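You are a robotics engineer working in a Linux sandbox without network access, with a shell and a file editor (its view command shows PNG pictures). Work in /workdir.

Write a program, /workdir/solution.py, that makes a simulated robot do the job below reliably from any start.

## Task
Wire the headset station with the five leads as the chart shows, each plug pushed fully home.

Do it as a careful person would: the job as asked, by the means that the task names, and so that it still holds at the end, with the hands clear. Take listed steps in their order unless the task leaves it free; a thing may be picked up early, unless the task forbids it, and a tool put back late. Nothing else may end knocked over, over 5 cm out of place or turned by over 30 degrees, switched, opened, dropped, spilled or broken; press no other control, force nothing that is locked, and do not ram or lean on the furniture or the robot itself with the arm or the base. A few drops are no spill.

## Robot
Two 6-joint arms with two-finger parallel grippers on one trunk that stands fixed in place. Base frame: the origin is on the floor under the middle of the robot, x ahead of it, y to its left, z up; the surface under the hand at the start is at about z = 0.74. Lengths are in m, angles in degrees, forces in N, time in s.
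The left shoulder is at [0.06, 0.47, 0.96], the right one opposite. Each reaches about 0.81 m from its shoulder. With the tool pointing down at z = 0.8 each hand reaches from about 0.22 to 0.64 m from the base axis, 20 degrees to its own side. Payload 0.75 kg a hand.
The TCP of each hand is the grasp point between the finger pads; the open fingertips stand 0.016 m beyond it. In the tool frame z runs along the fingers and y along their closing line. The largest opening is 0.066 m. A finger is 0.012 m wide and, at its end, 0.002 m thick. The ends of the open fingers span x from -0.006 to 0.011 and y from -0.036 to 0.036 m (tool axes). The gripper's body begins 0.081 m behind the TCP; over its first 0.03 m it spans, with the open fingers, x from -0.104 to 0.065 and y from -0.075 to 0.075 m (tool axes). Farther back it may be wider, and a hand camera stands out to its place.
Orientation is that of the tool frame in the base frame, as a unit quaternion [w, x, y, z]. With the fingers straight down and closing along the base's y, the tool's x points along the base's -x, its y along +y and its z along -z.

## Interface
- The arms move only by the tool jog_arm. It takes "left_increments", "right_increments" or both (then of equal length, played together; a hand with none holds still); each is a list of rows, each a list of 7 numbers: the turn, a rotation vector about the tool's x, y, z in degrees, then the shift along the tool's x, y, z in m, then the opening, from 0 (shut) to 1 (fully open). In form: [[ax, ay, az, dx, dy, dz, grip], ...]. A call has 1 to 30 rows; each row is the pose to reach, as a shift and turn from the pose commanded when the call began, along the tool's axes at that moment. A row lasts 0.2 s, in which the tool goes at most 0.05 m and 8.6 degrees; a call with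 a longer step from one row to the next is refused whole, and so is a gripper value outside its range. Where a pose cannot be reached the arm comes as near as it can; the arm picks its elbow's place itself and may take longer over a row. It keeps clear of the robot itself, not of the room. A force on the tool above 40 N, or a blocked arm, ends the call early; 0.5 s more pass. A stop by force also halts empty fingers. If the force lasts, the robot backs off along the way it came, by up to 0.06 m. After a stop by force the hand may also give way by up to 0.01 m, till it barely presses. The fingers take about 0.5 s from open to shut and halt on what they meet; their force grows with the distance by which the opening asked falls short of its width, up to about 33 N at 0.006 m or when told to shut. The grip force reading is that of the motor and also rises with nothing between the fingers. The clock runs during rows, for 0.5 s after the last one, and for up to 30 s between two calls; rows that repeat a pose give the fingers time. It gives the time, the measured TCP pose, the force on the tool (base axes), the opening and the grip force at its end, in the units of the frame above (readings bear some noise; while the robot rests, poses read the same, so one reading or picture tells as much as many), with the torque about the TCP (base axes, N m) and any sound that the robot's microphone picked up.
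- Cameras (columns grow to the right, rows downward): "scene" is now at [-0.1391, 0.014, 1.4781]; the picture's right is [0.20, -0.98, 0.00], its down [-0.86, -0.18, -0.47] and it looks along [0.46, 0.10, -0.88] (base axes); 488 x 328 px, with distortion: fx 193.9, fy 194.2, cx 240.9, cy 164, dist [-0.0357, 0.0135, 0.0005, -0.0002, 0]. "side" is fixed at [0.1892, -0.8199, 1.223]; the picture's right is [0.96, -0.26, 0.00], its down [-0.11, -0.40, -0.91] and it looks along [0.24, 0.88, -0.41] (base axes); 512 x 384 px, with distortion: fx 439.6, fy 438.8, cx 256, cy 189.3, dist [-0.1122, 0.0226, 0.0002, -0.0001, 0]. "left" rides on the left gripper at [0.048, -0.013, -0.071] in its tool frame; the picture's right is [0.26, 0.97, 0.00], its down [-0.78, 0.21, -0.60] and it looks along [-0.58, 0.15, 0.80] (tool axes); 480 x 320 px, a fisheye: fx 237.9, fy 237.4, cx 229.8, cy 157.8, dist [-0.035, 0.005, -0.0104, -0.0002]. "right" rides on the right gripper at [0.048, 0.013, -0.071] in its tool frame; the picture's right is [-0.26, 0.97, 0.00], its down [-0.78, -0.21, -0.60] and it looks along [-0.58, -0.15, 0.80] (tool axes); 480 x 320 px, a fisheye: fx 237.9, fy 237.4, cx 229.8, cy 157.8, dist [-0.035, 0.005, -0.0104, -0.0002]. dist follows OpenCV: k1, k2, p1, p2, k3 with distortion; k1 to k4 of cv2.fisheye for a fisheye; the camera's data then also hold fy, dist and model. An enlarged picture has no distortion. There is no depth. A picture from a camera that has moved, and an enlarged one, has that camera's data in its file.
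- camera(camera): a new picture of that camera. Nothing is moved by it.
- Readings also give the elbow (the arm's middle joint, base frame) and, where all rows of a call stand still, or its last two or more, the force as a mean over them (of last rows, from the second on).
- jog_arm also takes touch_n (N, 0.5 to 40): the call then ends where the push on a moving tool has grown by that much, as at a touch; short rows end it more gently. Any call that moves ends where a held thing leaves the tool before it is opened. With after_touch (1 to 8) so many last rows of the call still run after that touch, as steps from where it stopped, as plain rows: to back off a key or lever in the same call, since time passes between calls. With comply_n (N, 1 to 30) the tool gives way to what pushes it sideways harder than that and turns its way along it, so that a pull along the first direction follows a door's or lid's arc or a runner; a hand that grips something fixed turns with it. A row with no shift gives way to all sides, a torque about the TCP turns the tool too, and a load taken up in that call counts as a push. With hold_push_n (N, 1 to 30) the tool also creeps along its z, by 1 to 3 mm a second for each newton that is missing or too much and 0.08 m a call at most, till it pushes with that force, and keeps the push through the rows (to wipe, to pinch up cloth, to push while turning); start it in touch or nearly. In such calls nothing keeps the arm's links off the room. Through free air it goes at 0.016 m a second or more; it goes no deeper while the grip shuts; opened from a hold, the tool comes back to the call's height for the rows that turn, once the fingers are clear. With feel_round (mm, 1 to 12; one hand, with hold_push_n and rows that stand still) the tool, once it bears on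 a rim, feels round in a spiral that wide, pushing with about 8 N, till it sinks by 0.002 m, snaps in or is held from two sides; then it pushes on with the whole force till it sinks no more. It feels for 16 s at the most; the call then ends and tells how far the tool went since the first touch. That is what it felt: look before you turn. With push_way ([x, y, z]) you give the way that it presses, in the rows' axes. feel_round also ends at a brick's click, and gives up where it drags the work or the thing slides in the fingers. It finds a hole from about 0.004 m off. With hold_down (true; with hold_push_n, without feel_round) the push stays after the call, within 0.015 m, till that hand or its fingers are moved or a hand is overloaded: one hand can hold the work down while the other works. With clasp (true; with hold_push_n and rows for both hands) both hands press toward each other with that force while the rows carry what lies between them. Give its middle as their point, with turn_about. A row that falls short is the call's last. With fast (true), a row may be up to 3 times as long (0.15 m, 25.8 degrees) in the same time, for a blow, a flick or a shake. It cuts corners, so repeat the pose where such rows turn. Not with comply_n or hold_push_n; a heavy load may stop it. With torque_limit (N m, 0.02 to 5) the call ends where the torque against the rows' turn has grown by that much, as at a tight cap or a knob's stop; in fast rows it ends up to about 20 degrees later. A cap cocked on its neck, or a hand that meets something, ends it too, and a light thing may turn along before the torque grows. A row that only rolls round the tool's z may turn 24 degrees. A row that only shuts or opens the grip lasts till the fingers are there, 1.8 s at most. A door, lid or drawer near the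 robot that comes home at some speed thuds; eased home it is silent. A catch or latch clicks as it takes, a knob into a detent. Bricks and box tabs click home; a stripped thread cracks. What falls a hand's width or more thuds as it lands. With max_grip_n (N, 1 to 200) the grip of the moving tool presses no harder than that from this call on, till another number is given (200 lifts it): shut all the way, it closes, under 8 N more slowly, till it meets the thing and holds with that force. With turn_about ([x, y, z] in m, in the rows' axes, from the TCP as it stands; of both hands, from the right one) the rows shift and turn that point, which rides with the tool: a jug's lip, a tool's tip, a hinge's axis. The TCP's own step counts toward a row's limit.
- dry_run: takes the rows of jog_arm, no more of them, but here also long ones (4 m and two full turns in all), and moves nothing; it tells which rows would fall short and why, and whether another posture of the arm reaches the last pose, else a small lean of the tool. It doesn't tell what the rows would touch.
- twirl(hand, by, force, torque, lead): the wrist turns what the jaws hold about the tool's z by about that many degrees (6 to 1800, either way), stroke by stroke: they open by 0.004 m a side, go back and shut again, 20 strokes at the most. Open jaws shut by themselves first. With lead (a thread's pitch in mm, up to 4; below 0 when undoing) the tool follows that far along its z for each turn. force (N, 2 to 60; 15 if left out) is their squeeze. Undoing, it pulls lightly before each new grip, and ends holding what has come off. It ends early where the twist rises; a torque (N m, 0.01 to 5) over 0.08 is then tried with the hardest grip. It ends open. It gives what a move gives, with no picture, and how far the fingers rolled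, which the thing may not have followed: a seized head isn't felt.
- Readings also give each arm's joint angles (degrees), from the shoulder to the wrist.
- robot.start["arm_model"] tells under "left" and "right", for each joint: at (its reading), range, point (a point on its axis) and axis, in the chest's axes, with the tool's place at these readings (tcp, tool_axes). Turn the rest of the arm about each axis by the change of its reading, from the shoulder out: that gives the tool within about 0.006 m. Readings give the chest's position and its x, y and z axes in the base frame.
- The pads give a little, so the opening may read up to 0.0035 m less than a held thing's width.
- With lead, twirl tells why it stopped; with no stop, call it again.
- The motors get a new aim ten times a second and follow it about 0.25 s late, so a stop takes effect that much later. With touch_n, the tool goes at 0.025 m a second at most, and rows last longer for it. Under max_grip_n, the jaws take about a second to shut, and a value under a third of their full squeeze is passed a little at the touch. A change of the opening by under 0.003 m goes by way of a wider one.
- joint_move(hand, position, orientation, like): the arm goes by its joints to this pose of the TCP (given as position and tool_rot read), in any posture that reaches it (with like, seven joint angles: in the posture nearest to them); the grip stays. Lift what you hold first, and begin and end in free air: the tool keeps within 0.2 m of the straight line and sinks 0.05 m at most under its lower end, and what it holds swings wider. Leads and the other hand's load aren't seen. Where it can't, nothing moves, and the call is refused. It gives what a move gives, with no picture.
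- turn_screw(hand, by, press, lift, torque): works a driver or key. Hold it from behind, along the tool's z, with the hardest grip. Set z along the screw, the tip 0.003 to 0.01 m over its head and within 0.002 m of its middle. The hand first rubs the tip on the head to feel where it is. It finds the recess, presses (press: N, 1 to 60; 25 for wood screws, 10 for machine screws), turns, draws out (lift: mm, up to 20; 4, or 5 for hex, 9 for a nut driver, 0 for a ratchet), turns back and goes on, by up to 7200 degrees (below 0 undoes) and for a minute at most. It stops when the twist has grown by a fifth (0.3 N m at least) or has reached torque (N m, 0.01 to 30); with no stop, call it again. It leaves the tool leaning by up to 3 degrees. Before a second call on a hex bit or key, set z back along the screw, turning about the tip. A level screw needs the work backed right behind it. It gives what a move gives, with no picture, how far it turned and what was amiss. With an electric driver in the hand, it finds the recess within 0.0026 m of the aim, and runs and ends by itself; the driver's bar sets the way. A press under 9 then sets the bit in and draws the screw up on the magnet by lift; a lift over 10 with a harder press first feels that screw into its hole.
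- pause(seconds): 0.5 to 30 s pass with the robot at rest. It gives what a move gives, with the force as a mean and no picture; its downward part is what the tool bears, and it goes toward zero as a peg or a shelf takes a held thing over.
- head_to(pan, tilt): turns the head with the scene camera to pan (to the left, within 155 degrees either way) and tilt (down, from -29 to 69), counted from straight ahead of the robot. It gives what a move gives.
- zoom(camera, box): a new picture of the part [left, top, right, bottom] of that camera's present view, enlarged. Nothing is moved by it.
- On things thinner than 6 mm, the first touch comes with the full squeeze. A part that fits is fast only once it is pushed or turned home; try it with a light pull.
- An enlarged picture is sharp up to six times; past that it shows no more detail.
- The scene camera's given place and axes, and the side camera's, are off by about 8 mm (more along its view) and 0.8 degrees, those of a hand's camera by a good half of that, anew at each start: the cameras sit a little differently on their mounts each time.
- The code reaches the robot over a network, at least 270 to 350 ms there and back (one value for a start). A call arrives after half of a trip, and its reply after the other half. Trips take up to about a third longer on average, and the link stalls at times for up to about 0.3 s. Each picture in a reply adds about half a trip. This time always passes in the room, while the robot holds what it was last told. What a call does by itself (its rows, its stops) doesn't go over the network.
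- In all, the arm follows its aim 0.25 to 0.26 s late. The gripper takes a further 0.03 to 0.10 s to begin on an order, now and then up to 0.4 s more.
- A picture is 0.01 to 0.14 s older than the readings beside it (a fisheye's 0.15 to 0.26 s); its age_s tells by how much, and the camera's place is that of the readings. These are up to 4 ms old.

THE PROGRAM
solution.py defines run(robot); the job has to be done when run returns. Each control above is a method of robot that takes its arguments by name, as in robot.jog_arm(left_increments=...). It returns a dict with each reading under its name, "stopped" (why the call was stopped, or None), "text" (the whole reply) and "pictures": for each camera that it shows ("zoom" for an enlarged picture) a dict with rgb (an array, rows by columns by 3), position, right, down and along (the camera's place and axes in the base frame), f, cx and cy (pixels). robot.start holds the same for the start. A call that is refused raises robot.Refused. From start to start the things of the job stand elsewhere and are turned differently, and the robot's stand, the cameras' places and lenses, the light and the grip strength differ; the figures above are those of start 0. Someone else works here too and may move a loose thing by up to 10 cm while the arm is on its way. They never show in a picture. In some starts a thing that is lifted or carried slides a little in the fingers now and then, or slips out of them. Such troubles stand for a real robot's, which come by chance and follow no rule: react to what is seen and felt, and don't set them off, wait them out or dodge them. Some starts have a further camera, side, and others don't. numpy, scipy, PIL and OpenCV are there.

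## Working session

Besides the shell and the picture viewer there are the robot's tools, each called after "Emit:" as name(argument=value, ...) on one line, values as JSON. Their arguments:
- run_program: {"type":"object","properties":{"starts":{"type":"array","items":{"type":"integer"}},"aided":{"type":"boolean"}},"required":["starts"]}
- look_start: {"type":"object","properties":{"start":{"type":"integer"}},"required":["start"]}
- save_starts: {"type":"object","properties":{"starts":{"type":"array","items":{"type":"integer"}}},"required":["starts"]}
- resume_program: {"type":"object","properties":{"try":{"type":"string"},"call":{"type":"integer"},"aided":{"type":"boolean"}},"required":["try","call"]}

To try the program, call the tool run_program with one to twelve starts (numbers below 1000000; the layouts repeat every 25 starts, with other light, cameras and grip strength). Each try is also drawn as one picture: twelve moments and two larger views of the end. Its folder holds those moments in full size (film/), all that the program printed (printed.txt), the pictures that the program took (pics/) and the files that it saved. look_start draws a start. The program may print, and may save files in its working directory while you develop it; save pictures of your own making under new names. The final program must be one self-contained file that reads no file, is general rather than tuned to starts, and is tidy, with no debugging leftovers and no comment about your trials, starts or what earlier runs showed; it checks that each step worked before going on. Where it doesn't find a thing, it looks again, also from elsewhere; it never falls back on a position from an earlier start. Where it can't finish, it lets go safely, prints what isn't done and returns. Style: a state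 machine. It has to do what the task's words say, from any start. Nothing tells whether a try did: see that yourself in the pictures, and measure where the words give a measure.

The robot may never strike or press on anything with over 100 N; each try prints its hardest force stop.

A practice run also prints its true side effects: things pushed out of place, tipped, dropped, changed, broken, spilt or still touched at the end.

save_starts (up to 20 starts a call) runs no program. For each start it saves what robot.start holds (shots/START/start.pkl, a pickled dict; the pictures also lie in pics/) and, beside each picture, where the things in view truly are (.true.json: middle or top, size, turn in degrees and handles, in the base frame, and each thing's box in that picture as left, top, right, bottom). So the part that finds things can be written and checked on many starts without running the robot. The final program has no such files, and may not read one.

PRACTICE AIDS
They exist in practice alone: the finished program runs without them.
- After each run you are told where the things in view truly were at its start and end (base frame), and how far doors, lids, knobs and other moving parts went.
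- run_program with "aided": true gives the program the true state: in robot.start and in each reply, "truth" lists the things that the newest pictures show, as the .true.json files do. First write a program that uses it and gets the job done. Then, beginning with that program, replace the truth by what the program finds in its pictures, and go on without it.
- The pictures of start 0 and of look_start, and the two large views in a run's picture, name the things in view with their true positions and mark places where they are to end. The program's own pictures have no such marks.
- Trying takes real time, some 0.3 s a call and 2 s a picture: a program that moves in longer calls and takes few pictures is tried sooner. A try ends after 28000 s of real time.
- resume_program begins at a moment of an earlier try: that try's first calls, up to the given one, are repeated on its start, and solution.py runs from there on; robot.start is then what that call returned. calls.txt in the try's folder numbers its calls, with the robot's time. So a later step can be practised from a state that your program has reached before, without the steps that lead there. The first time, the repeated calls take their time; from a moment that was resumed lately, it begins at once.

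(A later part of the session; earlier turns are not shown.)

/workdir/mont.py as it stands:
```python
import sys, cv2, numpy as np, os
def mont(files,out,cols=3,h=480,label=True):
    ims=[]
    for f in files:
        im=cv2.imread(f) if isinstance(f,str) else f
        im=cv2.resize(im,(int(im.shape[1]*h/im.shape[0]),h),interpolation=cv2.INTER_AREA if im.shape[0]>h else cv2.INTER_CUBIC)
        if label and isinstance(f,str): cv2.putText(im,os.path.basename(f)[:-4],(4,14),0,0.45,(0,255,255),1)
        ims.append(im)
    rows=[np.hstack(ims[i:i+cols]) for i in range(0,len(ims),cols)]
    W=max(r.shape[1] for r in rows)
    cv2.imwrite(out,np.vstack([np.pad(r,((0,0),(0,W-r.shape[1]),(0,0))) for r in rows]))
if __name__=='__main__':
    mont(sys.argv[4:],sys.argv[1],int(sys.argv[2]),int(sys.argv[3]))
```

```bash
cd /workdir && cat src/70_wiring.py
```

```text
# ---------------------------------------------------------------------------------------------
# The job, as a state machine: each state returns the next one
# ---------------------------------------------------------------------------------------------

CRUISE = 0.86             # height of an empty hand's TCP on its way
CARRY = 0.812             # the same with a plug
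PARTINGS = 12             # moves that may be spent on parting hooked leads
PATIENCE = 12             # setbacks before a socket is given up
MOST_FAULTS = 6           # refused calls and the like, before the job is given up
NUDGES = ((0, 0), (0, 1.2), (1.6, 0), (0, -1.6), (-1.6, 0))     # outward and up, in mm, push after push
FORCES = (8, 13, 18, 23, 28)      # N, one after the other till the plug snaps home
LOOSE_GAP = 2.2           # mm between a plug's body and the front from which it is not fully home


def parking(side):
    return aim([0.25, 0.45 * SIDE[side], 1.0], 0, 10)


class Wiring:
    def __init__(self, robot):
        self.robot = robot
        self.hands = {side: Hand(robot, side) for side in SIDE}
        self.head = self.station = self.planner = None
        self.setbacks = Counter()                 # for each socket
        self.relays = Counter()                   # for each socket: how often its plug was put down on the way
        self.evictions = Counter()                # and how often it has made way for another lead
        self.misses = Counter()                   # and how often in a row it could not be found or taken
        self.begun = set()                        # colours
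        self.mirages = []                         # plugs that a hand has looked for in vain
        self.unchecked = set()                    # filled sockets that are yet to be looked at
        self.socket = self.lying = self.plan = None
        self.make_way = ()                        # the leads whose loops the plug is to be put clear of
        self.partings = PARTINGS                  # what is left of them
        self.step = None                          # by which the plug is to be moved, to part two leads
        self.held = None                          # the pose of the plug in the tool frame
        self.sighted = None                       # which hand has last measured which socket
        self.changes = self.pushes = 0            # of plan, and with the plug now held
        self.faults = 0

    def run(self):
        state = self.calibrate
        while state is not None and self.faults < MOST_FAULTS + 2:
            try:
                state = state()
            except (self.robot.Refused, ValueError, cv2.error) as fault:
                print(f"Fault in state {state.__name__}: {fault}")
                self.faults += 1
                state = self.recover
        for socket in CHART:
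            if self.station is None or socket not in self.station.filled:
                print(f"Not done: {socket}.")

    # ----- helpers

    @property
    def hand(self):
        return self.hands[self.plan.hold.side]

    def park(self, *sides):
        for side in sides:
            hand = self.hands[side]
            if distance(hand.pose, parking(side)) > 0.03:
                hand.travel(parking(side), CRUISE, 0.045)

    def use(self, side):
        """One hand, with the other out of its way."""
        self.park(*(other for other in SIDE if other != side))
        return self.hands[side]

    def setback(self, what):
        self.setbacks[self.socket] += 1
        print(f"{self.socket}: {what}")

    def miss(self, what):
        self.setback(what)
        self.misses[self.socket] += 1

    def open_sockets(self, colour=None):
        return [socket for socket in CHART if socket not in self.station.filled and socket.device in self.station.found
                and self.setbacks[socket] < PATIENCE and colour in (None, socket.colour)]

    def loose_plugs(self, colour):
        """For the open sockets of one lead, the plugs that the latest views of the table show for them."""
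        def likeliest(plug):
            views = itertools.product(self.planner.tables, plug.shapes())
            return distinct([lying for table, shape in views for lying in table.plugs(colour, shape)
                             if all(lying.apart(mirage) > 12 * MM for mirage in self.mirages)])[:4]

        ends = self.open_sockets(colour)
        seen = {plug: likeliest(plug) for plug in {socket.plug for socket in ends}}
        pairings = [{socket: lying for socket, lying in zip(ends, choice) if lying}
                    for choice in itertools.product(*(seen[socket.plug] + [None] for socket in ends))]
        best = max((pairing for pairing in pairings if len(distinct(pairing.values())) == len(pairing)),
                   key=lambda pairing: sum(lying.score for lying in pairing.values()))
        return dict(zip(best, sorted(best.values(), key=lambda lying: -lying.middle[1]))) if len(seen) == 1 else best

    def open_colours(self):
        return [colour for colour in COLOURS if self.open_sockets(colour)]

    def all_loose(self):
        return {socket: lying for colour in self.open_colours() for socket, lying in self.loose_plugs(colour).items()}

    def make_plan(self, socket, lying, picks, make_way, keep=None):
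        """The best plan for a plug that lies there, or None. A plan to keep wins where it is nearly as good."""
        if self.step is not None:
            return self.planner.relay(lying.shape, picks, *self.planner.stepped(lying, self.step))
        plans = self.planner.plans(socket, lying, picks, make_way)
        for plan in plans:
            kept = keep is not None and (plan.hold.side, plan.spot is None) == (keep.hold.side, keep.spot is None)
            plan.cost += (plan.spot is not None) * (0.6 + self.relays[socket]) - 0.5 * kept
        return min(plans, key=lambda plan: plan.cost, default=None)

    def see_front(self, hand, device, port, sure, size):
        """Looks at a port and measures the front it is in. Returns the view and the fit, None if there is none."""
        front = self.station.fronts[device]
        view = hand.look(apply(front, [0, port.y * MM, 0.004]), size)
        seated = [inverse(view.pose) @ self.station.home(socket)
                  for socket in self.station.filled if socket.device == device]
        with view.hiding([apply(home, box(*envelope(HDMI).T)) for home in seated], view.f / 60):
            fit = fit_face(view, device, port, inverse(view.pose) @ front, sure)
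        if fit is not None:
            at_port = [0, port.y * MM, 0]
            self.station.shift(device, apply(hand.set_square(fit, front), at_port) - apply(front, at_port))
            view.pose = hand.pose @ hand.mount
        return view, fit

    def see_lying(self, shapes, size, within):
        """Measures the plug near where it is thought to lie. Returns what the view shows of the table, or None."""
        colour, thought = self.socket.colour, self.lying
        table = Tabletop(self.hand.look(thought.middle, size), self.station, 0.2)

        def rank(lying):
            return lying.score - 5 * lying.apart(thought) - 20 * max(lying.apart(thought) - within, 0)

        guesses = [thought] if len(shapes) == 1 else []
        for shape in shapes:
            likely = table.plugs(colour, shape, thought.middle)
            guesses += sorted((lying for lying in likely if lying.apart(thought) < within + 0.02), key=rank)[-3:]
        found = table.measure(colour, guesses, rank) if guesses else None
        if found is None or found.score < 0.5:
            return None
        self.lying = found
        return table

    def see_socket(self):
        """Measures the socket past the plug in the fingers. Returns the view."""
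        socket, hand = self.socket, self.hand
        view = hand.look(apply(hand.pose @ self.held, [-0.004, 0, 0]), 170)
        plug = [apply(inverse(hand.mount) @ self.held, solid) for solid in plug_solids(socket.plug)]
        with view.hiding(plug, view.f / 70):
            place = fit_port(view, socket.device, socket.port, inverse(view.pose) @ self.station.fronts[socket.device])
        if place is not None:
            self.station.shift(socket.device, apply(view.pose, place) - self.station.home(socket)[:3, 3])
        return view

    def tip(self):
        """The end of the held plug, in mm: into the socket, to its left, and above it."""
        plug = inverse(self.station.home(self.socket)) @ self.hand.pose @ self.held
        return apply(plug, [self.socket.plug.tip[0] * MM, 0, 0]) / MM

    def workable(self, held):
        """The plug's pose in the fingers, swivelled by as little as the arm needs to bring it home; or None."""
        socket, end = self.socket, ahead(self.socket.plug.tip[0])
        for pitch in (0, -2, 2, -4, 4):
            option = held @ end @ pose(rotation=turn("y", pitch)) @ inverse(end)
            tool = self.station.home(socket) @ ahead(1) @ inverse(option)
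            if self.planner.pose_cost(self.hand.side, tool, socket.plug.body[1] + 10, socket) < math.inf:
                return option
        return None

    def draw_back(self, depth):
        """Takes the held plug straight back, till its end is no deeper than that."""
        excess = self.tip()[0] - depth
        if excess > 2:
            self.hand.move(pose(-excess * MM * self.station.home(self.socket)[:3, 0]) @ self.hand.pose, 0.004, False)

    def tool_for(self, depth, left=0.0, above=0.0):
        """The tool's pose that puts the end of the held plug there."""
        offset = np.array([depth - self.socket.plug.tip[0], left, above]) * MM
        return self.station.home(self.socket) @ pose(offset) @ inverse(self.held)

    def let_go(self):
        """Opens the fingers a little and lifts them clear."""
        hand = self.hand
        hand.grip(max(hand.opening, hand.width + 9 * MM))
        hand.move(up(22) @ hand.pose @ up(-12), 0.008, False)
        self.held = None

    def fumble(self, what):
        """A grasp has failed: another hold is to be preferred there."""
        self.miss(what)
        self.planner.failed.append((self.lying, self.plan.hold))
        self.let_go()
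        return self.survey

    # ----- states

    def calibrate(self):
        """Each hand finds out where its camera sits, from a view of its fingers against the table."""
        for side, hand in self.hands.items():
            hand.opening = FULL_OPENING
            hand.swing_to(parking(side))
            for x, y in ((0.31, 0.42), (0.36, 0.47), (0.33, 0.3)):
                hand.travel(aim([x, y * SIDE[side], 0.84], 0, -5), CRUISE)
                view = hand.look(hand.pose[:3, 3], 300)
                view.hidden[:] = 0
                mount = fit_mount(view, hand.mount, hand.width)
                if mount is not None:
                    hand.mount = mount
                    break
            self.park(side)
        return self.find_devices

    def find_devices(self):
        """The head finds the row; the hands measure each front in it."""
        for pan, tilt in ((0, 48), (0, 42), (12, 52), (-12, 52)):
            self.head = Head(self.robot, pan, tilt)
            middle = find_link_unit(self.head.wide)
            if middle is not None:
                break
        else:
            return self.finish
        self.station = Station(middle)
        self.planner = Planner(self.station)
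        link, row = DEVICES["link unit"], list(DEVICES.values())
        for device in [row[index] for index in ((2, 1, 0, 3, 4) if middle[1] > 0 else (2, 3, 4, 1, 0))] * 2:
            port = device.ports[len(device.ports) // 2]
            for shift in ((0, 0, 0), (-0.02, 0.03, 0.01), (-0.02, -0.03, 0.01), (-0.04, 0, 0.03)):
                if device not in self.station.found:
                    target = apply(self.station.fronts[device], [-0.01, port.y * MM, 0.01])
                    side, tool = self.planner.viewpoint(target + shift)
                    hand = self.use(side)
                    hand.travel(tool, CRUISE)
                    self.see_front(hand, device, port, False, 250)
        if link in self.station.found:
            self.station.straighten()
            self.head.align(middle, apply(self.station.fronts[link], case(link).mean(axis=0)))
        return self.survey

    def survey(self):
        """With both hands out of the picture, the head looks over the table."""
        popped = any("pop" in hand.heard for hand in self.hands.values())
        for hand in self.hands.values():
            hand.heard.clear()
        if popped:
            self.unchecked |= self.station.filled
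        if popped or not self.open_sockets():
            return self.inspect
        self.park(*SIDE)
        y = self.station.fronts[DEVICES["link unit"]][1, 3]
        views = [self.head.look([0.41, y + shift, TABLE], 0.62) for shift in (0.24, -0.24)]
        self.planner.tables = [Tabletop(view, self.station, 0.275) for view in views]
        return self.choose if self.partings is None else self.part

    def part(self):
        """Before the wiring begins, leads that are hooked through each other are parted, plug by plug."""
        loose, tables = self.all_loose(), self.planner.tables
        moves = [parting(*pair) for pair in itertools.combinations(courses(tables, loose), 2)]
        for socket, step in filter(None, moves):
            self.socket, self.step, self.lying, self.changes = socket, step, loose[socket], 0
            self.plan = self.make_plan(socket, self.lying, self.planner.picks(self.lying, tables), ())
            if self.plan is not None and self.misses[socket] < 3 and self.partings > 0:
                self.partings -= 1
                return self.sight_socket
        self.partings = self.step = None
        for record in (self.setbacks, self.relays, self.misses, self.begun):
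            record.clear()
        return self.choose

    def choose(self):
        """Picks the next plug: one of the lead whose turn it is, or one that this lead's loop would cover."""
        loose, planner = self.all_loose(), self.planner
        order = planner.lead_order(self.open_colours(), loose)
        first = min(order, key=lambda colour: (sum(self.setbacks[socket] for socket in self.open_sockets(colour)) // 5,
                                               colour not in self.begun))
        in_the_way = {socket: (first, *order[:order.index(socket.colour)]) for socket, lying in loose.items()
                      if socket.colour != first and lying.score > 0.5 and planner.covering(first, lying.middle) > 0.4
                      and self.evictions[socket] < 3 and self.setbacks[socket] < 5}
        wanted = in_the_way or dict.fromkeys(self.open_sockets(first), ())
        plans = {socket: self.make_plan(socket, loose[socket], planner.picks(loose[socket], planner.tables), make_way)
                 for socket, make_way in wanted.items() if socket in loose}

        def trouble(socket):
            plan, other = plans.get(socket), loose.get(partner(socket))
< truncated lines 285-314 >
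... stretch.apart(thought))
        hand.opening = 0.018
        hand.move(up(10) @ thought.pose @ hold.tool(STRETCH), 0.006)
        hand.move(up(-5) @ thought.pose @ hold.tool(STRETCH), 0.003, False)
        hand.grip(0, 5)
        if 0.8 * MM < hand.width < 7 * MM:
            raised = up(5) @ hand.pose
            drawn = pose(-0.07 * thought.pose[:3, 0]) @ raised
            hand.follow(line(hand.pose, raised, 0.003) + line(raised, drawn, 0.008), False)
            self.mirages = []
        self.let_go()
        return self.survey

    def search(self):
        """No plug is in sight, or none can be taken: the hands look over the table from above."""
        self.miss("no plug to be had in the views so far")
        if self.setbacks[self.socket] % 2 == 0:
            self.mirages = []
        middle = self.station.fronts[DEVICES["link unit"]][1, 3]
        self.planner.tables = []
        for y in middle + np.arange(0.39, -0.4, -0.13):
            hand = self.use("left" if y > 0 else "right")
            hand.opening = FULL_OPENING
            hand.travel(aim([0.33 + 0.04 * (self.setbacks[self.socket] % 3), y, 0.92], 0, 0), CRUISE)
            self.planner.tables.append(Tabletop(hand.look([0.37, y, TABLE], 290), self.station, 0.2))
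        return self.choose if self.open_sockets() else self.inspect

    def sight_socket(self):
        """The open hand measures the socket from the posture in which it will bring the plug."""
        socket, hold = self.socket, self.plan.hold
        hand = self.use(hold.side)
        if self.plan.spot is not None or self.sighted == (hold.side, socket):
            return self.sight_plug
        hand.opening = 0.05
        for shift in ((-0.035, 0, 0.022), (-0.05, 0, 0.04)):
            hand.travel(pose(shift) @ self.station.home(socket) @ hold.tool(socket.plug), CRUISE)
            if any(self.see_front(hand, socket.device, socket.port, sure, 200)[1] for sure in (True, False)):
                self.sighted = (hold.side, socket)
                return self.sight_plug
        self.setback("the socket can't be made out")
        return self.survey

    def sight_plug(self):
        """From above the plug the hand measures how it lies, and the plan is made again for that."""
        hand, sighted_for = self.hand, self.socket if self.plan.spot is None else None
        steepness = (12, 0, 21)[self.setbacks[self.socket] % 3]
        above = up(70) @ levelled(self.lying.pose)
        tools = {tilt: above @ Hold(hand.side, tilt, 0.55).tool(self.lying.shape) for tilt in TILTS}
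        costs = {tilt: self.planner.pose_cost(hand.side, tool, 60) + abs(tilt - steepness) / 20
                 for tilt, tool in tools.items()}
        hand.opening = 0.06
        hand.travel(tools[min(costs, key=costs.get)], CRUISE)
        ends = self.open_sockets(self.socket.colour) + [self.socket]
        sockets = {shape: socket for socket in ends for shape in socket.plug.shapes()}
        table = self.see_lying(list(sockets), 240, 0.11 if self.step is None else 0.02)
        if table is None:
            self.mirages.append(self.lying)
            self.miss("no such plug where it seemed to lie")
            return self.survey
        self.socket = sockets[self.lying.shape]
        picks = self.planner.picks(self.lying, [table])
        plan = self.make_plan(self.socket, self.lying, picks, self.make_way, self.plan)
        if plan is None:
            self.miss("the plug can't be reached")
            return self.survey
        self.plan = plan
        if plan.hold.side == hand.side and (plan.spot is not None or self.socket == sighted_for):
            return self.grasp
        self.changes += 1
        if self.changes < 3:
            return self.sight_socket
        self.miss("no plan holds from one look to the next")
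        return self.survey

    def grasp(self):
        """A last look from close above; then the fingers go down on both sides of the plug and shut."""
        shape, hand, hold = self.lying.shape, self.hand, self.plan.hold
        hand.opening = (shape.body[1] + 26) * MM
        above = up(27) @ levelled(self.lying.pose) @ Hold(hold.side, hold.tilt, max(hold.back, 0.55)).tool(shape)
        if distance(hand.pose, above) > 0.08 or np.abs(backward(hold.side, above) - hand.joints).max() > 35:
            hand.travel(above, CRUISE)
        else:
            hand.move(above, 0.012)
        direction = self.lying.pose[:3, 0]
        table = self.see_lying([shape], 170, 0.02)
        if table is None or direction @ self.lying.pose[:3, 0] < 0.7:
            return self.fumble("the plug is no longer to be seen")
        (right, _), (left, _) = finger_gaps(table, self.lying, hold.back)
        hand.opening = (right + left) * MM
        goal = self.lying.pose @ pose([0, (left - right) / 2 * MM, 0]) @ hold.tool(shape)
        high, low = (pose(height * MM * self.lying.pose[:3, 2]) @ goal for height in (17, 11))
        for _ in range(2):
            hand.follow(line(hand.pose, high, 0.006) + line(high, low, 0.003))
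            if abs((inverse(low) @ hand.pose)[1, 3]) < 2.2 * MM:
                break
        for _ in range(2):
            hand.move(goal, 0.004, False)
            if (hand.pose - goal)[2, 3] < 1.2 * MM:
                break
        if (hand.pose - goal)[2, 3] > 7 * MM:
            return self.fumble("the fingers don't get down beside the plug")
        held = squared(inverse(hand.pose) @ self.lying.pose)
        hand.grip(0, 5)
        width = hand.width / MM + 1
        felt = min(self.socket.plug.shapes(), key=lambda shape: abs(shape.body[1] - width)) if hold.back < 1 else shape
        if not (abs(felt.body[1] - width) < 1.3 if hold.back < 1 else 1.8 < width < 10):
            return self.fumble("the fingers have not shut on the plug alone")
        if felt != shape:
            self.lying.shape = felt
            self.plan = self.make_plan(self.socket, self.lying, {hold: 0}, self.make_way) or self.plan
        if not self.make_way:
            self.begun.add(self.socket.colour)
        self.held, self.pushes, self.misses[self.socket] = held, 0, 0
        return self.lift

    def lift(self):
        """Draws the plug back from under what may lie on it and from the devices, and raises it."""
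        hand = self.hand
        raised = up(5) @ hand.pose
        drawn = pose(-0.03 * levelled(raised @ self.held)[:3, 0]) @ raised
        if self.planner.pose_cost(hand.side, drawn, 20) == math.inf:
            drawn = raised
        in_lane = up(12) @ pose([min(self.station.lane() - (drawn @ self.held)[0, 3], 0), 0, 0]) @ drawn
        hand.follow(line(hand.pose, raised, 0.003) + line(raised, drawn, 0.008) + line(drawn, in_lane, 0.01), False)
        return self.carry if self.plan.spot is None else self.put_down

    def put_down(self):
        """Carries the plug to its spot on the table and lets it go there."""
        hand, tool = self.hand, self.plan.spot @ self.plan.hold.tool(self.lying.shape)
        hand.travel(up(12) @ tool, CARRY, 0.022)
        hand.move(up(1.5) @ tool, 0.003, False)
        self.let_go()
        (self.evictions if self.make_way else self.relays)[self.socket] += 1
        self.setbacks[self.socket] += self.relays[self.socket] > 2
        self.mirages = []
        return self.survey

    def carry(self):
        """Brings the plug before its socket."""
        self.hand.travel(self.tool_for(-40, 0, 4), CARRY, 0.022)
        return self.align

    def align(self):
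        """The camera measures the plug in the fingers from a little way off, and the socket from closer."""
        socket, hand = self.socket, self.hand
        self.draw_back(-36)
        hand.settle()
        hand.move(self.tool_for(-24), 0.004)
        if abs(hand.width / MM + 1 - socket.plug.body[1]) > 2.5:
            self.setback("the plug has slipped in the fingers")
            if hand.width > 2 * MM:
                return self.give_back
            self.let_go()
            return self.survey
        view = self.see_socket()
        with view.hiding([apply(inverse(view.pose) @ self.station.home(socket), port_marks(socket.port))], 2):
            fit = fit_held(view, socket.plug, inverse(hand.mount), self.held)
        held = self.workable(self.held if fit is None else hand.mount @ fit.pose)
        if held is None or fit is None and self.pushes > 0:
            self.setback("the plug has swivelled in the fingers")
            return self.give_back
        self.held = held
        marks = apply(self.station.fronts[socket.device], face_edges(socket.device).points)

        def in_sight(left):
            return view.visible(view.project(apply(inverse(self.tool_for(-11, left) @ hand.mount), marks))).sum()

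        hand.move(self.tool_for(-11, max((0, 4, -4, 8, -8), key=lambda left: min(in_sight(left), 90))), 0.003)
        self.see_socket()
        return self.push

    def push(self):
        """Enters the tip lightly; if it goes in, pushes on till the plug snaps, and then once more against its stop."""
        hand, length = self.hand, self.socket.plug.tip[0]
        outward, above = NUDGES[self.pushes]
        offset = np.array([(outward + 1.6 * math.sin(math.radians(hand.joints[0]))) * SIDE[hand.side], above + 1.2])
        self.pushes += 1
        for left_over in (2, 1, 0):
            hand.move(self.tool_for(-2, *offset), 0.003)
            if not left_over or np.linalg.norm(self.tip()[1:] - offset) < 1:
                break
            hand.move(self.tool_for(-13, *offset), 0.004)
        depths, heard = [], len(hand.heard)

        def latched():
            return hand.heard[heard:][-1:] == ["snap"]

        for depth in (4.5, 7):
            hand.move(self.tool_for(depth, *offset), 0.002, False)
            depths.append(self.tip()[0])
        if depths[1] > 2.5 or depths[1] - depths[0] > 0.8:
            entry = self.tip()[1:]
            for newtons in FORCES:
                drift, snapped = self.tip()[1:] - entry, latched()
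                if hand.adrift or np.linalg.norm(drift) >= 4:
                    break
                hand.press(self.tool_for(length, *(entry - drift)), self.station.home(self.socket), newtons)
                if snapped:
                    break
        if latched():
            return self.release
        if self.pushes < len(NUDGES):
            return self.align
        self.setback("the plug doesn't go in")
        self.planner.refused.append((self.socket, self.plan.hold))
        return self.give_back

    def give_back(self):
        """The plug is put down, to be taken anew."""
        socket, hand, planner = self.socket, self.hand, self.planner
        self.draw_back(-45)
        self.lying, self.sighted = Lying(socket.plug, hand.pose @ self.held, 1.0), None
        spots, costs = planner.spots(socket, self.lying)
        onward = planner.onward(socket, spots, planner.seatings(socket))
        plan = planner.relay(socket.plug, {self.plan.hold: 0}, spots, costs + onward)
        self.plan = plan or Plan(0, self.plan.hold, spots[costs.argmin()])
        return self.put_down

    def release(self):
        """Eases the push and lets the seated plug go."""
        self.hand.follow([ahead(1) @ self.hand.pose], False)
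        self.let_go()
        self.station.filled.add(self.socket)
        self.unchecked = set(self.station.filled)
        self.mirages = []
        return self.survey

    def inspect(self):
        """Looks, at one socket after the other, whether the plug's body lies against the front."""
        if not self.unchecked:
            return self.survey if self.open_sockets() else self.finish
        socket = self.socket = max(self.unchecked, key=lambda socket: self.station.home(socket)[1, 3])
        self.unchecked.remove(socket)
        gaps, bare = [], 0
        for shift in ((0, 0, 0), (-0.01, 0.02, 0.005), (-0.01, -0.02, 0.005), (-0.02, 0, 0.01)):
            side, tool = self.planner.viewpoint(apply(self.station.home(socket), [0.005, 0, -0.008]) + shift)
            hand = self.use(side)
            hand.opening = 0.06
            hand.travel(tool, CRUISE - 0.03)
            view, face = self.see_front(hand, socket.device, socket.port, True, 190)
            if face is None:
                continue
            if hole_shows(view, socket.device, socket.port, face.pose):
                bare += 1
                if bare < 2:
                    continue
                self.setback("the plug has come out of its socket")
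                self.station.filled.remove(socket)
                return self.inspect
            gap = seated_gap(view, socket.plug, face.pose @ pose([0, socket.port.y * MM, 0]))
            if gap is not None and gap < LOOSE_GAP:
                return self.inspect
            if gap is not None and face.share > 0.8:
                gaps.append(gap)
        if len(gaps) < 2:
            print(f"{socket}: the plug has snapped home, but can't be made out")
            return self.inspect
        self.lying = Lying(socket.plug, self.station.home(socket) @ ahead(-np.median(gaps)), 1.0)
        return self.take_out

    def take_out(self):
        """Grips a plug that is not fully home, to draw it out and push it in anew."""
        socket, seatings = self.socket, self.planner.seatings(self.socket)
        self.setback("the plug is not fully home")
        if self.setbacks[socket] >= PATIENCE or not seatings:
            self.station.filled.remove(socket)
            return self.inspect
        self.plan = Plan(0, min(seatings, key=lambda hold: seatings[hold] + hold.cost), None)
        hand, tool = self.use(self.plan.hold.side), self.plan.hold.tool(socket.plug)
        in_socket = inverse(self.station.home(socket)) @ self.lying.pose
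        hand.opening = 0.05
        hand.travel(pose([-0.02, 0, 0.035]) @ self.lying.pose @ tool, CRUISE)
        self.see_front(hand, socket.device, socket.port, True, 200)
        placed = self.station.home(socket) @ in_socket
        hand.opening = (socket.plug.body[1] + 12) * MM
        goal = placed @ tool
        hand.follow(line(hand.pose, up(20) @ goal, 0.008) + line(up(20) @ goal, goal, 0.004), False)
        self.held, self.pushes, self.make_way = squared(inverse(hand.pose) @ placed), 0, ()
        hand.grip(0, 5)
        self.station.filled.remove(socket)
        return self.align

    def recover(self):
        """After a fault, what is held is set down where it is, and the work is taken up afresh."""
        if self.held is not None:
            self.draw_back(-45)
            lowest = apply(self.hand.pose @ self.held, box(*envelope(self.socket.plug).T))[:, 2].min()
            self.hand.move(pose([0, 0, TABLE + 2 * MM - lowest]) @ self.hand.pose, 0.004, False)
            self.let_go()
        if self.faults >= MOST_FAULTS:
            return self.finish
        return self.survey if self.station is not None and self.station.found else self.calibrate

    def finish(self):
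        """Takes the hands clear."""
        self.park(*SIDE)
        return None
```

```bash
cd /workdir && python3 summ.py 036_start1074 036_start111 | cut -c1-220
```

```text
== runs/036_start1074
26: black mini VIDEO l 36 0.75 1.90 spot [446 58] lying [493 140 746] 25 | down
41: white charger INPUT l 21 0.55 0.25 spot [443 92] lying [434 16 745] -19 | down
56: black mini VIDEO l 21 0.55 0.00 spot [448 126] lying [456 59 747] -1 | down
72: blue link USB l 3 0.55 0.35 spot [420 395] lying [411 338 743] -23 WAY white | down
87: blue mini USB l 3 0.55 0.44 spot [420 425] lying [392 293 744] -23 WAY white | down
105: white charger INPUT l 15 0.55 -0.36 lying [447 86 743] 4 | p OK
135: white psu USB l 15 0.55 -0.21 lying [379 78 743] -67 | p OK
164: red link DC r 6 0.55 0.46 spot [ 420 -385] lying [ 396 -231 746] -5 WAY yellow | down
179: red psu DC r 12 0.55 0.50 spot [330 80] lying [ 397 -175 748] 37 WAY yellow | down
194: red link DC r 27 0.55 0.37 spot [ 345 -385] lying [ 353 -233 746] -51 WAY yellow | down
211: yellow router LAN r 15 0.55 -0.32 lying [ 451 -128 747] 9 | p OK
238: yellow mini LAN r 15 0.55 -0.27 lying [ 399 -141 748] 56 | p OK
262: red psu DC r 9 0.55 0.29 spot [ 390 -205] lying [ 331 -124 748] 51 WAY black | down
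278: black mini VIDEO l 21 1.65 1.64 spot [420 -85] lying [443 138 746] 10 | down
295: black mini VIDEO r 21 0.55 -0.47 lying [420 -74 745] -38 | p OK
323: black link VIDEO l 21 0.55 -0.49 lying [397 98 745 ] 60 | p OK
350: red psu DC r 9 0.55 0.68 spot [345 50] lying [ 388 -204 747] 7 | down
367: red psu DC l 21 0.55 -0.50 lying [348 39 748] 45 | p OK
394: red link DC l 18 0.55 0.14 lying [303 -26 746] -87 | p OK
422: blue mini USB l 3 0.55 1.16 spot [330 5] lying [418 380 743] -22 | down
440: blue link USB r 18 0.55 0.19 lying [330 14 743] -43 | p OK
467: blue mini USB r 36 0.75 1.97 lying [283 163 747] 106 | x p STOP p p p p
 !! blue mini computer USB: the plug doesn't go in give_back down
551: blue mini USB r 21 0.55 -0.27 lying [ 409 -120 743] -50 | p OK g#142:0.94:-0.4 g#143:0.92:-0.5 g#144:0.97:-0.4 g#145:0.97:-0.2 g#146:0.86:-0.7 g#147:0.95:-0.4 g#148:0.95:-0.5 g#149:0.75:-0.5 g#150:0.94:0.2 g#151:0.9
END 597 1579.9 1801.2957260608673
== runs/036_start111
26: black mini VIDEO l 21 0.55 0.23 spot [435 230] lying [517 168 744] 21 WAY red | down
41: red psu DC r 9 0.55 0.83 spot [345 50] lying [ 473 -327 748] 27 | down
58: red psu DC l 18 0.55 -0.48 lying [346 51 746 ] 54 | p OK
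89: red link DC l 33 0.55 0.88 lying [ 334 -114 747] -97 | p OK
115: yellow router LAN r 15 0.55 -0.33 lying [ 482 -171 743] -42 | p OK
143: yellow mini LAN r 45 0.75 2.32 lying [ 527 -141 744] 49 | STOP STOP STOP x p OK
180: black mini VIDEO l 21 0.55 0.59 spot [390 -70] lying [470 188 745] 5 | down
197: black mini VIDEO r 21 0.55 0.61 lying [390 -72 746] -49 | p OK
224: black link VIDEO r 39 0.55 1.79 lying [354 -49 743] 98 | p OK
253: blue mini USB l 15 0.55 0.69 spot [360 -70] lying [520 252 744 ] -8 | down
271: blue mini USB r 21 0.55 1.06 lying [363 -71 739 ] -46 | p OK
299: blue link USB r 36 0.55 1.81 lying [339 132 737] 102 | p OK
326: white charger INPUT r 9 0.55 0.86 spot [330 50] lying [ 355 -154 740 ] 58 | down
342: white psu USB r 21 0.55 1.61 spot [375 35] lying [ 425 -301 743] -51 | down STOP STOP POP g#89:0.90:-0.6 g#90:0.97:-0.7 g#91:0.87:-1.4 g#92:0.95:-0.7 g#93:0.93:-0.6 g#94:0.79:-0.0
 !! yellow mini computer LAN: the plug has come out of its socket g#97:0.94:3.0 g#98:0.94:3.0 g#99:0.94:3.5 g#100:0.95:3.3 take_out
 !! yellow router LAN: the plug is not fully home POP p OK g#104:0.92:-0.6 g#105:0.97:-0.6 g#106:0.84:-1.2 g#107:0.94:-0.6 g#108:0.93:-0.6 g#109:0.68:-0.1 g#110:0.93:-0.3 search
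 !! white charger INPUT: no plug to be had in the views so far
442: white psu USB l 12 0.55 -0.18 lying [371 42 742 ] 73 | p OK
 !! white charger INPUT: the plug is to be drawn out by its lead search
 !! white charger INPUT: no plug to be had in the views so far
486: white charger INPUT r -15 1.65 5.05 spot [390 -25] lying [ 384 -135 738] -127 | down POPPOPPOP g#136:0.89:-0.1 g#137:0.89:-0.4 g#138:0.97:-0.5 g#139:0.86:-1.2
 !! blue link unit USB: the plug has come out of its socket
 !! blue mini computer USB: the plug has come out of its socket g#144:0.68:-0.0
 !! yellow router LAN: the plug has come out of its socket search
 !! white charger INPUT: no plug to be had in the views so far
 !! white charger INPUT: the plug is to be drawn out by its lead
557: yellow mini LAN r 21 0.55 0.73 lying [311 35 751] 82 | p p OK
593: yellow router LAN r 6 1.27 3.72 spot [ 465 -220] lying [ 499 -248 749] 95 |
 !! yellow router LAN: the fingers have not shut on the plug alone
605: yellow router LAN r 18 1.65 3.94 spot [ 465 -340] lying [ 502 -250 748] 96 | down
622: yellow router LAN r 9 0.75 -0.19 lying [ 481 -331 747] 21 | p OK
649: blue mini USB r 21 0.55 -0.35 lying [ 500 -115 737 ] -23 | p OK
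675: blue link USB r 21 0.55 0.62 lying [490 -56 742] -37 |
 !! blue link unit USB: the fingers have not shut on the plug alone
687: blue link USB r 33 0.75 -0.21 lying [509 -29 743] 16 | p OK search
 !! white charger INPUT: no plug to be had in the views so far
730: white charger INPUT l 15 0.75 0.95 lying [315 -75 740] -86 | p OK g#214:0.93:-0.7 g#215:0.86:0.6 g#216:0.85:-0.4 g#217:0.95:-0.2 g#218:0.80:-0.7 g#219:0.94:-0.6 g#220:0.94:-0.6 g#221:0.76:0.1 g#222:0.92:0.3 g#223:0.
END 775 1929.5 1933.914237499237
```

```bash
cd /workdir && cat tmp/ev8.py; echo ------; cat tmp/top.py; echo -----; cat dev.py; echo ----; cat xlib5.py; ls runs/036_start111/v | head -80
```

```text
import sys; sys.path.insert(0,'/workdir/tmp')
from ev4 import *
R=load('/workdir/tmp/ev4_%s.pkl'%sys.argv[1]); rows=[]
for f,c,ok,n,s,d,yaw,dt,P in R:
    if ok and n!='barrel':
        sh=PLUGS[n.strip('*')].shapes()[n.endswith('*')]; m=apply(P,[(sh.tip[0]-BOOT[0]-sh.body[0])/2*MM,0,0]); z=(m[2]-TABLE)/MM-d[2]-sh.body[2]/2
        roll=math.degrees(math.asin(P[2,1])); rows.append((roll,z,s))
        if abs(roll)>11 or z>2: print(f[14:-4],n,'%.2f'%s,'roll %.0f pitch %.0f'%(roll,math.degrees(math.asin(P[2,0]))),'true raise %.1f'%z)
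rows=np.array(rows); flat=rows[rows[:,1]<1]; print(len(flat),np.percentile(np.abs(flat[:,0]),[50,75,90,97,99,100]))
------
# top-down mosaic of a survey pair
import sys; sys.path.insert(0,'/workdir'); sys.path.insert(0,'/workdir/tmp')
from dev import *
def surveys(run):
    fs=sorted(glob.glob(f'/workdir/runs/{run}/v/*_s_survey.pkl')); return list(zip(fs[::2],fs[1::2]))
def top(pair,k=1000,xr=(0.2,0.56),yr=(-0.5,0.55)):
    xs=np.arange(xr[1],xr[0],-1/k); ys=np.arange(yr[1],yr[0],-1/k); P=np.stack([*np.meshgrid(xs,ys,indexing='ij'),np.full((len(xs),len(ys)),TABLE+0.003)],-1)
    out=np.zeros(P.shape,np.uint8); best=np.full(P.shape[:2],1e9)
    for f in pair:
        v=review(f,loads(f)[0][1]); px=v.pixels_of(P); d=np.abs(px[...,0]-v.width/2)
        im=cv2.remap(bgr(v,1.3),px[...,0].astype(np.float32),px[...,1].astype(np.float32),cv2.INTER_CUBIC); m=d<best; out[m]=im[m]; best[m]=d[m]
    return out
def grid(ims,cols,name='/workdir/tmp/m.png'):
    while len(ims)%cols: ims.append(0*ims[0])
    cv2.imwrite(name,np.vstack([np.hstack(ims[i:i+cols]) for i in range(0,len(ims),cols)]))
def label(im,t): cv2.putText(im,t,(4,16),0,0.6,(0,255,255),2); return im
if __name__=='__main__':
    if sys.argv[1]=='first':
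        ims=[]
        for n in map(int,sys.argv[2:]):
            run=sorted(glob.glob(f'/workdir/runs/02[13567]_start{n}'))[-1].split('/')[-1]
            ims.append(label(top(surveys(run)[0],760,yr=(-0.4,0.47)),str(n)))
        grid(ims,3)
    else:
        S=surveys(sys.argv[1]); a,b=map(int,sys.argv[2:4]); yr=tuple(map(float,sys.argv[4:6])) or (-0.45,0.55); k=490/(yr[1]-yr[0])
        grid([label(top(p,k,yr=yr),p[0].split('/')[-1][:3]) for p in S[a:b]],4)
-----
import glob,pickle,time,sys,os
for _f in sorted(glob.glob('/workdir/src/*.py')): exec(compile(open(_f).read(),_f,'exec'))
from mont import mont
np.set_printoptions(precision=2,suppress=True,linewidth=200)
def load(f): return pickle.load(open(f,'rb'))
def wrapped(d): return (d+180.0)%360.0-180.0
def six(T): return step_of(T)/spread(1,1)
def bgr(v,gain=1.4): return np.clip(v.rgb*gain,0,255).astype(np.uint8)[...,::-1].copy()
def draw(im,v,P,col=(0,255,0),k=1):
    for u,w in v.project(P):
        if abs(u)<5000 and abs(w)<5000: cv2.circle(im,(int(((u+.5)*k-.5)*16),int(((w+.5)*k-.5)*16)),8,col,-1,cv2.LINE_AA,4)
def loads(f):
    out=[]
    with open(f,'rb') as h:
        while True:
            try: out.append(pickle.load(h))
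            except EOFError: return out
PLUGS={p.name:p for p in (USB_A,USB_C,HDMI,RJ45,BARREL)}
def review(pk,vars_):
    v=View.__new__(View); v.__dict__.update(vars_); v.rgb=cv2.imread(pk[:-4]+'.jpg')[...,::-1].astype(np.float32)
    v.smooth=cv2.GaussianBlur(v.rgb,(0,0),0.9); v.grey=v.smooth.mean(2); v.hidden=np.unpackbits(vars_['hidden'])[:v.height*v.width].reshape(v.height,v.width).copy(); return v
def records(pat,kind):
    for f in sorted(glob.glob(f'/workdir/runs/{pat}/v/*.pkl')):
        for name,v,args,truth in loads(f):
            if name==kind: yield f,v,args,truth
def crop(im,view,P,half=90,k=2):
    u,w=view.project(P); u=int(np.clip(u,half,view.width-half)); w=int(np.clip(w,half,view.height-half))
    return im[(w-half)*k:(w+half)*k,(u-half)*k:(u+half)*k]
def show_lying(view,l,label='',gain=1.8,half=100):
    im=cv2.resize(bgr(view,gain),None,fx=2,fy=2,interpolation=cv2.INTER_CUBIC); P=inverse(view.pose)@l.pose
    draw(im,view,apply(P,plug_edges(view,l.shape,P).points),(255,0,255),2)
    im=crop(im,view,apply(inverse(view.pose),l.middle),half).copy(); cv2.putText(im,label,(4,14),0,0.5,(0,255,255),1); return im
----


# ======================= dev logging =======================
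import pickle, os, time, sys
np.set_printoptions(precision=1,suppress=True,linewidth=200)
def wrapped(d): return (d+180.0)%360.0-180.0
def six(T): return step_of(T)/spread(1,1)
def say(*a):
    with open('out.txt','a') as f: print(*a,file=f)
_print=print
def print(*a,**k):
    if 'file' not in k: say('!!',*a)
    _print(*a,**k)
G={}
class Spy:
    def __init__(s,robot): s.r=robot; s.start=robot.start; s.Refused=robot.Refused; s.n=0; s.calls=0; s.truth=robot.start.get('truth'); s.last=robot.start; s.tag=''; s.fn=None
    def __getattr__(s,name):
        f=getattr(s.r,name)
        def call(**kw):
            r=f(**kw); s.calls+=1
            if name=='zoom':
                s.n+=1; os.makedirs('v',exist_ok=True); s.truth=r.get('truth'); s.fn=f'v/{s.n:03d}_{kw["camera"][0]}_{s.tag}'; s.pic=r['pictures']['zoom']
                cv2.imwrite(s.fn+'.jpg',s.pic['rgb'][:,:,::-1],[1,96]); G['over']=None
            elif 'left_position' in r: s.last=r
            ex=[l for l in r['text'].split('\n') if 'heard' in l or 'reach' in l or 'stop' in l and not l.startswith('stops so')]
            if ex or r.get('stopped'): say('   >>',s.calls,name,r.get('stopped'),ex)
            return r
        return call
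def overlay(view,P,col):
    R=G['R']
    if G.get('over') is None: G['over']=np.clip(view.rgb*1.4,0,255).astype(np.uint8)[...,::-1].copy()
    for u,w in view.project(P):
        if abs(u)<5000 and abs(w)<5000: cv2.circle(G['over'],(int(u*16),int(w*16)),8,col,-1,cv2.LINE_AA,4)
    cv2.imwrite(R.fn+'_o.jpg',G['over'],[1,92])
def keep(name,view,*args):
    v={k:x for k,x in vars(view).items() if k not in('rgb','smooth','grey','hidden')}; v['hidden']=np.packbits(view.hidden>0)
    with open(G['R'].fn+'.pkl','ab') as f: pickle.dump((name,v,[getattr(a,'name',getattr(a,'label',a)) for a in args],G['R'].truth),f)
def wrap(name,after):
    f=globals()[name]
    def g(*a,**k):
        r=f(*a,**k)
        try: after(r,*a,**k)
        except Exception as e: say('logfail',name,repr(e))
        return r
    globals()[name]=g
def _face(r,view,device,port,starts,expected,sigma):
    keep('face',view,device,port,expected,sigma); at=pose([0,port.y*MM,0])
    say('     face',G['R'].n,device.name,port.label,'%.2f'%r.share,r.count,'d',six(inverse(expected@at)@r.pose@at),'sg',r.sigma/spread(1,1),'at',six(view.pose@r.pose@at)); overlay(view,apply(r.pose,face_edges(device).points[::2]),(0,255,0))
wrap('fit_round_port',_face)
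def _best(r,fits): G['best']=r
wrap('best_fit',_best)
def _pl(r,*a): G['best']=r
wrap('fit_plug',_pl)
def near_truth(plug,P):
    T=[t for t in (G['R'].truth or []) if 'plug' in t['name']]
    if not T: return ''
    m=apply(P,[(plug.tip[0]-BOOT[0]-plug.body[0])/2*MM,0,0]); t=min(T,key=lambda t:np.linalg.norm(m-t['centre']))
    return f"true {t['name']} d{(m-t['centre'])/MM} yaw {wrapped(heading(P)-t['yaw']-90):.0f} tilt {t['tilt']}"
def _see_lying(f):
    def g(W,shapes,size,within):
        G['meas']=[]; thought=W.lying; t=f(W,shapes,size,within); R=G['R']; view=G['table'].view
        keep('lying2',view,W.socket.colour,[(x.name,x.tipped) for x in shapes],(thought.shape.name,thought.shape.tipped,thought.pose),within)
        l=W.lying
        say('     lying',R.n,'OK' if t else 'NO',l.shape.name+'*'*l.shape.tipped,'%.2f'%l.score,six(l.pose),near_truth(l.shape,l.pose),'|',' '.join('%s%s:%.2f>%.2f'%(m.shape.name,'*'*m.shape.tipped,a.score,m.score) for a,m in G['meas']))
        for m in ([l] if t else [m for _,m in G['meas']]):
            P=inverse(view.pose)@m.pose; overlay(view,apply(P,plug_edges(view,m.shape,P).points),(255,0,255) if t else (0,0,255))
        return t
    return g
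Wiring.see_lying=_see_lying(Wiring.see_lying)
_measure=Tabletop.measure
def measure(s,colour,guesses,rank):
    r=_measure(s,colour,guesses,rank); G['meas'].append((max(guesses,key=lambda g:g.score),r)); return r
Tabletop.measure=measure
_tinit=Tabletop.__init__
def tinit(s,view,station,nearest):
    _tinit(s,view,station,nearest); G['table']=s; s.fn=G['R'].fn
    keep('table',view,{d.name:f for d,f in station.fronts.items()},[CHART.index(k) for k in station.filled],nearest)
Tabletop.__init__=tinit
_loose=Wiring.loose_plugs
def loose_plugs(W,colour):
    r=_loose(W,colour); say('     loose',colour,' '.join('%s%s(%.0f %.0f %.0f %.2f)'%(l.shape.name,'*'*l.shape.tipped,*l.middle[:2]/MM,heading(l.pose),l.score) for l in r.values())); return r
Wiring.loose_plugs=loose_plugs
_order=Planner.lead_order
def lead_order(s,colours,loose):
    r=_order(s,colours,loose); say('     order',r); return r
Planner.lead_order=lead_order
_tip=Wiring.tip
def tip(W):
    r=_tip(W)
    if G['R'].tag=='push' and G.get('lasttip')!=G['R'].calls: say('       tip',G['R'].calls,r,'F',np.array(G['R'].last[W.hand.side+'_wrist_force'])); G['lasttip']=G['R'].calls
    return r
Wiring.tip=tip
def _held(r,view,plug,tool,held):
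    f=G['best']; keep('held',view,plug,tool,held); say('     held',G['R'].n,plug.name,'%.2f'%f.share,f.count,'d',six(inverse(tool@held)@f.pose),'sg',f.sigma/spread(1,1),'OK' if r is not None else 'NO'); overlay(view,apply(f.pose,plug_edges(view,plug,f.pose).points),(255,0,255))
wrap('fit_held',_held)
def _gap(r,view,plug,home):
    f=G['best']; keep('gap',view,plug,home); say('     gap',G['R'].n,plug.name,'%.2f'%f.share,f.count,six(inverse(home)@f.pose),r); overlay(view,apply(f.pose,plug_edges(view,plug,f.pose).points),(255,0,255))
wrap('seated_gap',_gap)
wrap('fit_mount',lambda r,view,told,width: say('     mount',None if r is None else (r-told)[:3,3]/MM))
wrap('finger_gaps',lambda r,t,*a: say('     gaps',np.round(r,2).tolist()) if G['R'].tag=='grasp' else None)
_follow=Arm.follow
def follow(s,path,free=True,bend=0.0):
    d=_follow(s,path,free,bend)
    if G['R'].tag in G.get('verbose',('grasp','put_down','take_out','tug')): say('       move',G['R'].calls,s.side[0],'err',(s.pose-path[-1])[:3,3]/MM,six(inverse(path[-1])@s.pose)[3:],'F',np.array(G['R'].last[s.side+'_wrist_force']),'w %.1f'%(s.width/MM))
    return d
Arm.follow=follow
def snapshot(W,name):
    def strip(o): return {k:v for k,v in vars(o).items() if k not in('robot','hands','head','tables','wide')}
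    def enc(x):
        if isinstance(x,Socket): return ('#S',CHART.index(x))
        if isinstance(x,Device): return ('#D',x.name)
        if isinstance(x,Plug): return ('#P',x.name,x.tipped)
        if isinstance(x,Planner): return ('#O','Planner',enc(dict(failed=x.failed,refused=x.refused,tables=[])))
        if isinstance(x,(Station,Plan,Hold,Lying)): return ('#O',type(x).__name__,enc(vars(x)))
        if isinstance(x,dict): return ('#d',type(x).__name__,[(enc(k),enc(v)) for k,v in x.items()])
        if isinstance(x,(list,tuple,set)): return ('#l',type(x).__name__,[enc(v) for v in x])
        return x
    os.makedirs('s',exist_ok=True)
    pickle.dump(dict(W=enc(strip(W)),H={h:enc(strip(a)) for h,a in W.hands.items()},head=None if W.head is None else W.head.pose,calls=W.robot.calls,n=W.robot.n,state=name),open(f's/{W.robot.calls}.pkl','wb'))
def dec(x):
    if not(isinstance(x,tuple) and x and isinstance(x[0],str) and x[0][:1]=='#'): return x
    if x[0]=='#S': return CHART[x[1]]
    if x[0]=='#D': return DEVICES[x[1]]
    if x[0]=='#P': return {p.name:p for p in(USB_A,USB_C,HDMI,RJ45,BARREL)}[x[1]].shapes()[x[2]]
    if x[0]=='#O': o=object.__new__(globals()[x[1]]); o.__dict__.update(dec(x[2])); return o
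    if x[0]=='#d': return {'dict':dict,'Counter':Counter}[x[1]]({dec(k):dec(v) for k,v in x[2]})
    return {'list':list,'tuple':tuple,'set':set}[x[1]](dec(v) for v in x[2])
def restore(R,f,cls=None):
    d=pickle.load(open(f,'rb')); s0=pickle.load(open(os.path.dirname(f)+'/start.pkl','rb')); R.start=s0
    W=(cls or Wiring)(R); W.__dict__.update(dec(d['W']))
    for h in SIDE: W.hands[h].__dict__.update(dec(d['H'][h]))
    if W.planner: W.planner.station=W.station
    if d['head'] is not None: W.head=Head.__new__(Head); W.head.robot=R; W.head.pose=d['head']
    R.calls=d['calls']; R.n=d['n']; return W,getattr(W,d['state'])
def traced(W,state,stop=lambda W,name:False):
    R=W.robot; t0=time.time(); os.makedirs('s',exist_ok=True); pickle.dump(R.start,open('s/start.pkl','wb'))
    while state is not None:
        name=state.__name__; R.tag=name; snapshot(W,name)
        if stop(W,name): break
        info=''
        if name in('sight_socket','grasp'): info=f"{W.socket} {W.plan.hold} cost {W.plan.cost:.2f} spot {None if W.plan.spot is None else W.plan.spot[:2,3]/MM} lying {W.lying.pose[:3,3]/MM} {heading(W.lying.pose):.0f}{' TIPPED'*W.lying.shape.tipped}{' WAY '+W.make_way[0] if W.make_way else ''}"
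        say(f'[{R.calls} t{R.last["clock"]:.0f} r{time.time()-t0:.0f}]',name,info)
        try: state=state()
        except Exception:
            import traceback; say('!! CRASH',traceback.format_exc()); raise
    say('END',R.calls,R.last['clock'],time.time()-t0)
def begin(robot):
    R=G['R']=Spy(robot); return R
_play=Arm.play
def play(s,poses):
    d=_play(s,poses); r=G['R'].last
    with open('moves.pkl','ab') as f: pickle.dump(dict(call=G['R'].calls,tag=G['R'].tag,side=s.side,ok=d,cmd=backward(s.side,s.command),q=s.joints,F=r[s.side+'_wrist_force'],M=r[s.side+'_moment'],mean=r.get(s.side+'_mean force')),f)
    return d
Arm.play=play

_str=Tabletop.stretches
def stretches(s,colour):
    r=_str(s,colour); say('     stretches',len(r),' '.join('(%.0f %.0f %.0f %.2f)'%(*l.middle[:2]/MM,heading(l.pose),l.score) for l in r[:6]))
    if s is G['table']:
        for l in r: overlay(s.view,apply(inverse(s.view.pose)@l.pose,box(range(-20,1,2),[0],[0])*MM),(0,int(255*l.score),255))
    return r
Tabletop.stretches=stretches
_tg=Planner.tugging
def tugging(s,socket,lying):
    r=_tg(s,socket,lying); say('     tugging',None if r is None else (r[0].middle/MM,heading(r[0].pose),r[1])); return r
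Planner.tugging=tugging

def _part(r,one,other):
    X=crossings(one,other)
    if X: say('     cross',one.colour,other.colour,[(t,(p[:2]/MM).round().tolist()) for p,t in X],'MOVE',r and (str(r[0]),r[1][:2,3]/MM,round(heading(r[1]))))
wrap('parting',_part)
001_l_calibrate.jpg
002_r_calibrate.jpg
003_s_find_devices.jpg
004_r_find_devices.jpg
004_r_find_devices.pkl
004_r_find_devices_o.jpg
005_r_find_devices.jpg
005_r_find_devices.pkl
005_r_find_devices_o.jpg
006_r_find_devices.jpg
006_r_find_devices.pkl
006_r_find_devices_o.jpg
007_l_find_devices.jpg
007_l_find_devices.pkl
007_l_find_devices_o.jpg
008_l_find_devices.jpg
008_l_find_devices.pkl
008_l_find_devices_o.jpg
009_s_survey.jpg
010_s_survey.jpg
010_s_survey.pkl
011_l_sight_plug.jpg
011_l_sight_plug.pkl
011_l_sight_plug_o.jpg
012_l_grasp.jpg
012_l_grasp.pkl
012_l_grasp_o.jpg
013_s_survey.jpg
014_s_survey.jpg
014_s_survey.pkl
015_r_sight_plug.jpg
015_r_sight_plug.pkl
015_r_sight_plug_o.jpg
016_r_grasp.jpg
016_r_grasp.pkl
016_r_grasp_o.jpg
017_s_survey.jpg
018_s_survey.jpg
018_s_survey.pkl
019_l_sight_socket.jpg
019_l_sight_socket.pkl
019_l_sight_socket_o.jpg
020_l_sight_plug.jpg
020_l_sight_plug.pkl
020_l_sight_plug_o.jpg
021_l_grasp.jpg
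021_l_grasp.pkl
021_l_grasp_o.jpg
022_l_align.jpg
022_l_align.pkl
022_l_align_o.jpg
023_l_align.jpg
023_l_align.pkl
023_l_align_o.jpg
024_s_survey.jpg
025_s_survey.jpg
025_s_survey.pkl
026_l_sight_socket.jpg
026_l_sight_socket.pkl
026_l_sight_socket_o.jpg
027_l_sight_plug.jpg
027_l_sight_plug.pkl
027_l_sight_plug_o.jpg
028_l_grasp.jpg
028_l_grasp.pkl
028_l_grasp_o.jpg
029_l_align.jpg
029_l_align.pkl
029_l_align_o.jpg
030_l_align.jpg
030_l_align.pkl
030_l_align_o.jpg
031_s_survey.jpg
032_s_survey.jpg
032_s_survey.pkl
033_r_sight_socket.jpg
033_r_sight_socket.pkl
033_r_sight_socket_o.jpg
034_r_sight_plug.jpg
034_r_sight_plug.pkl
```

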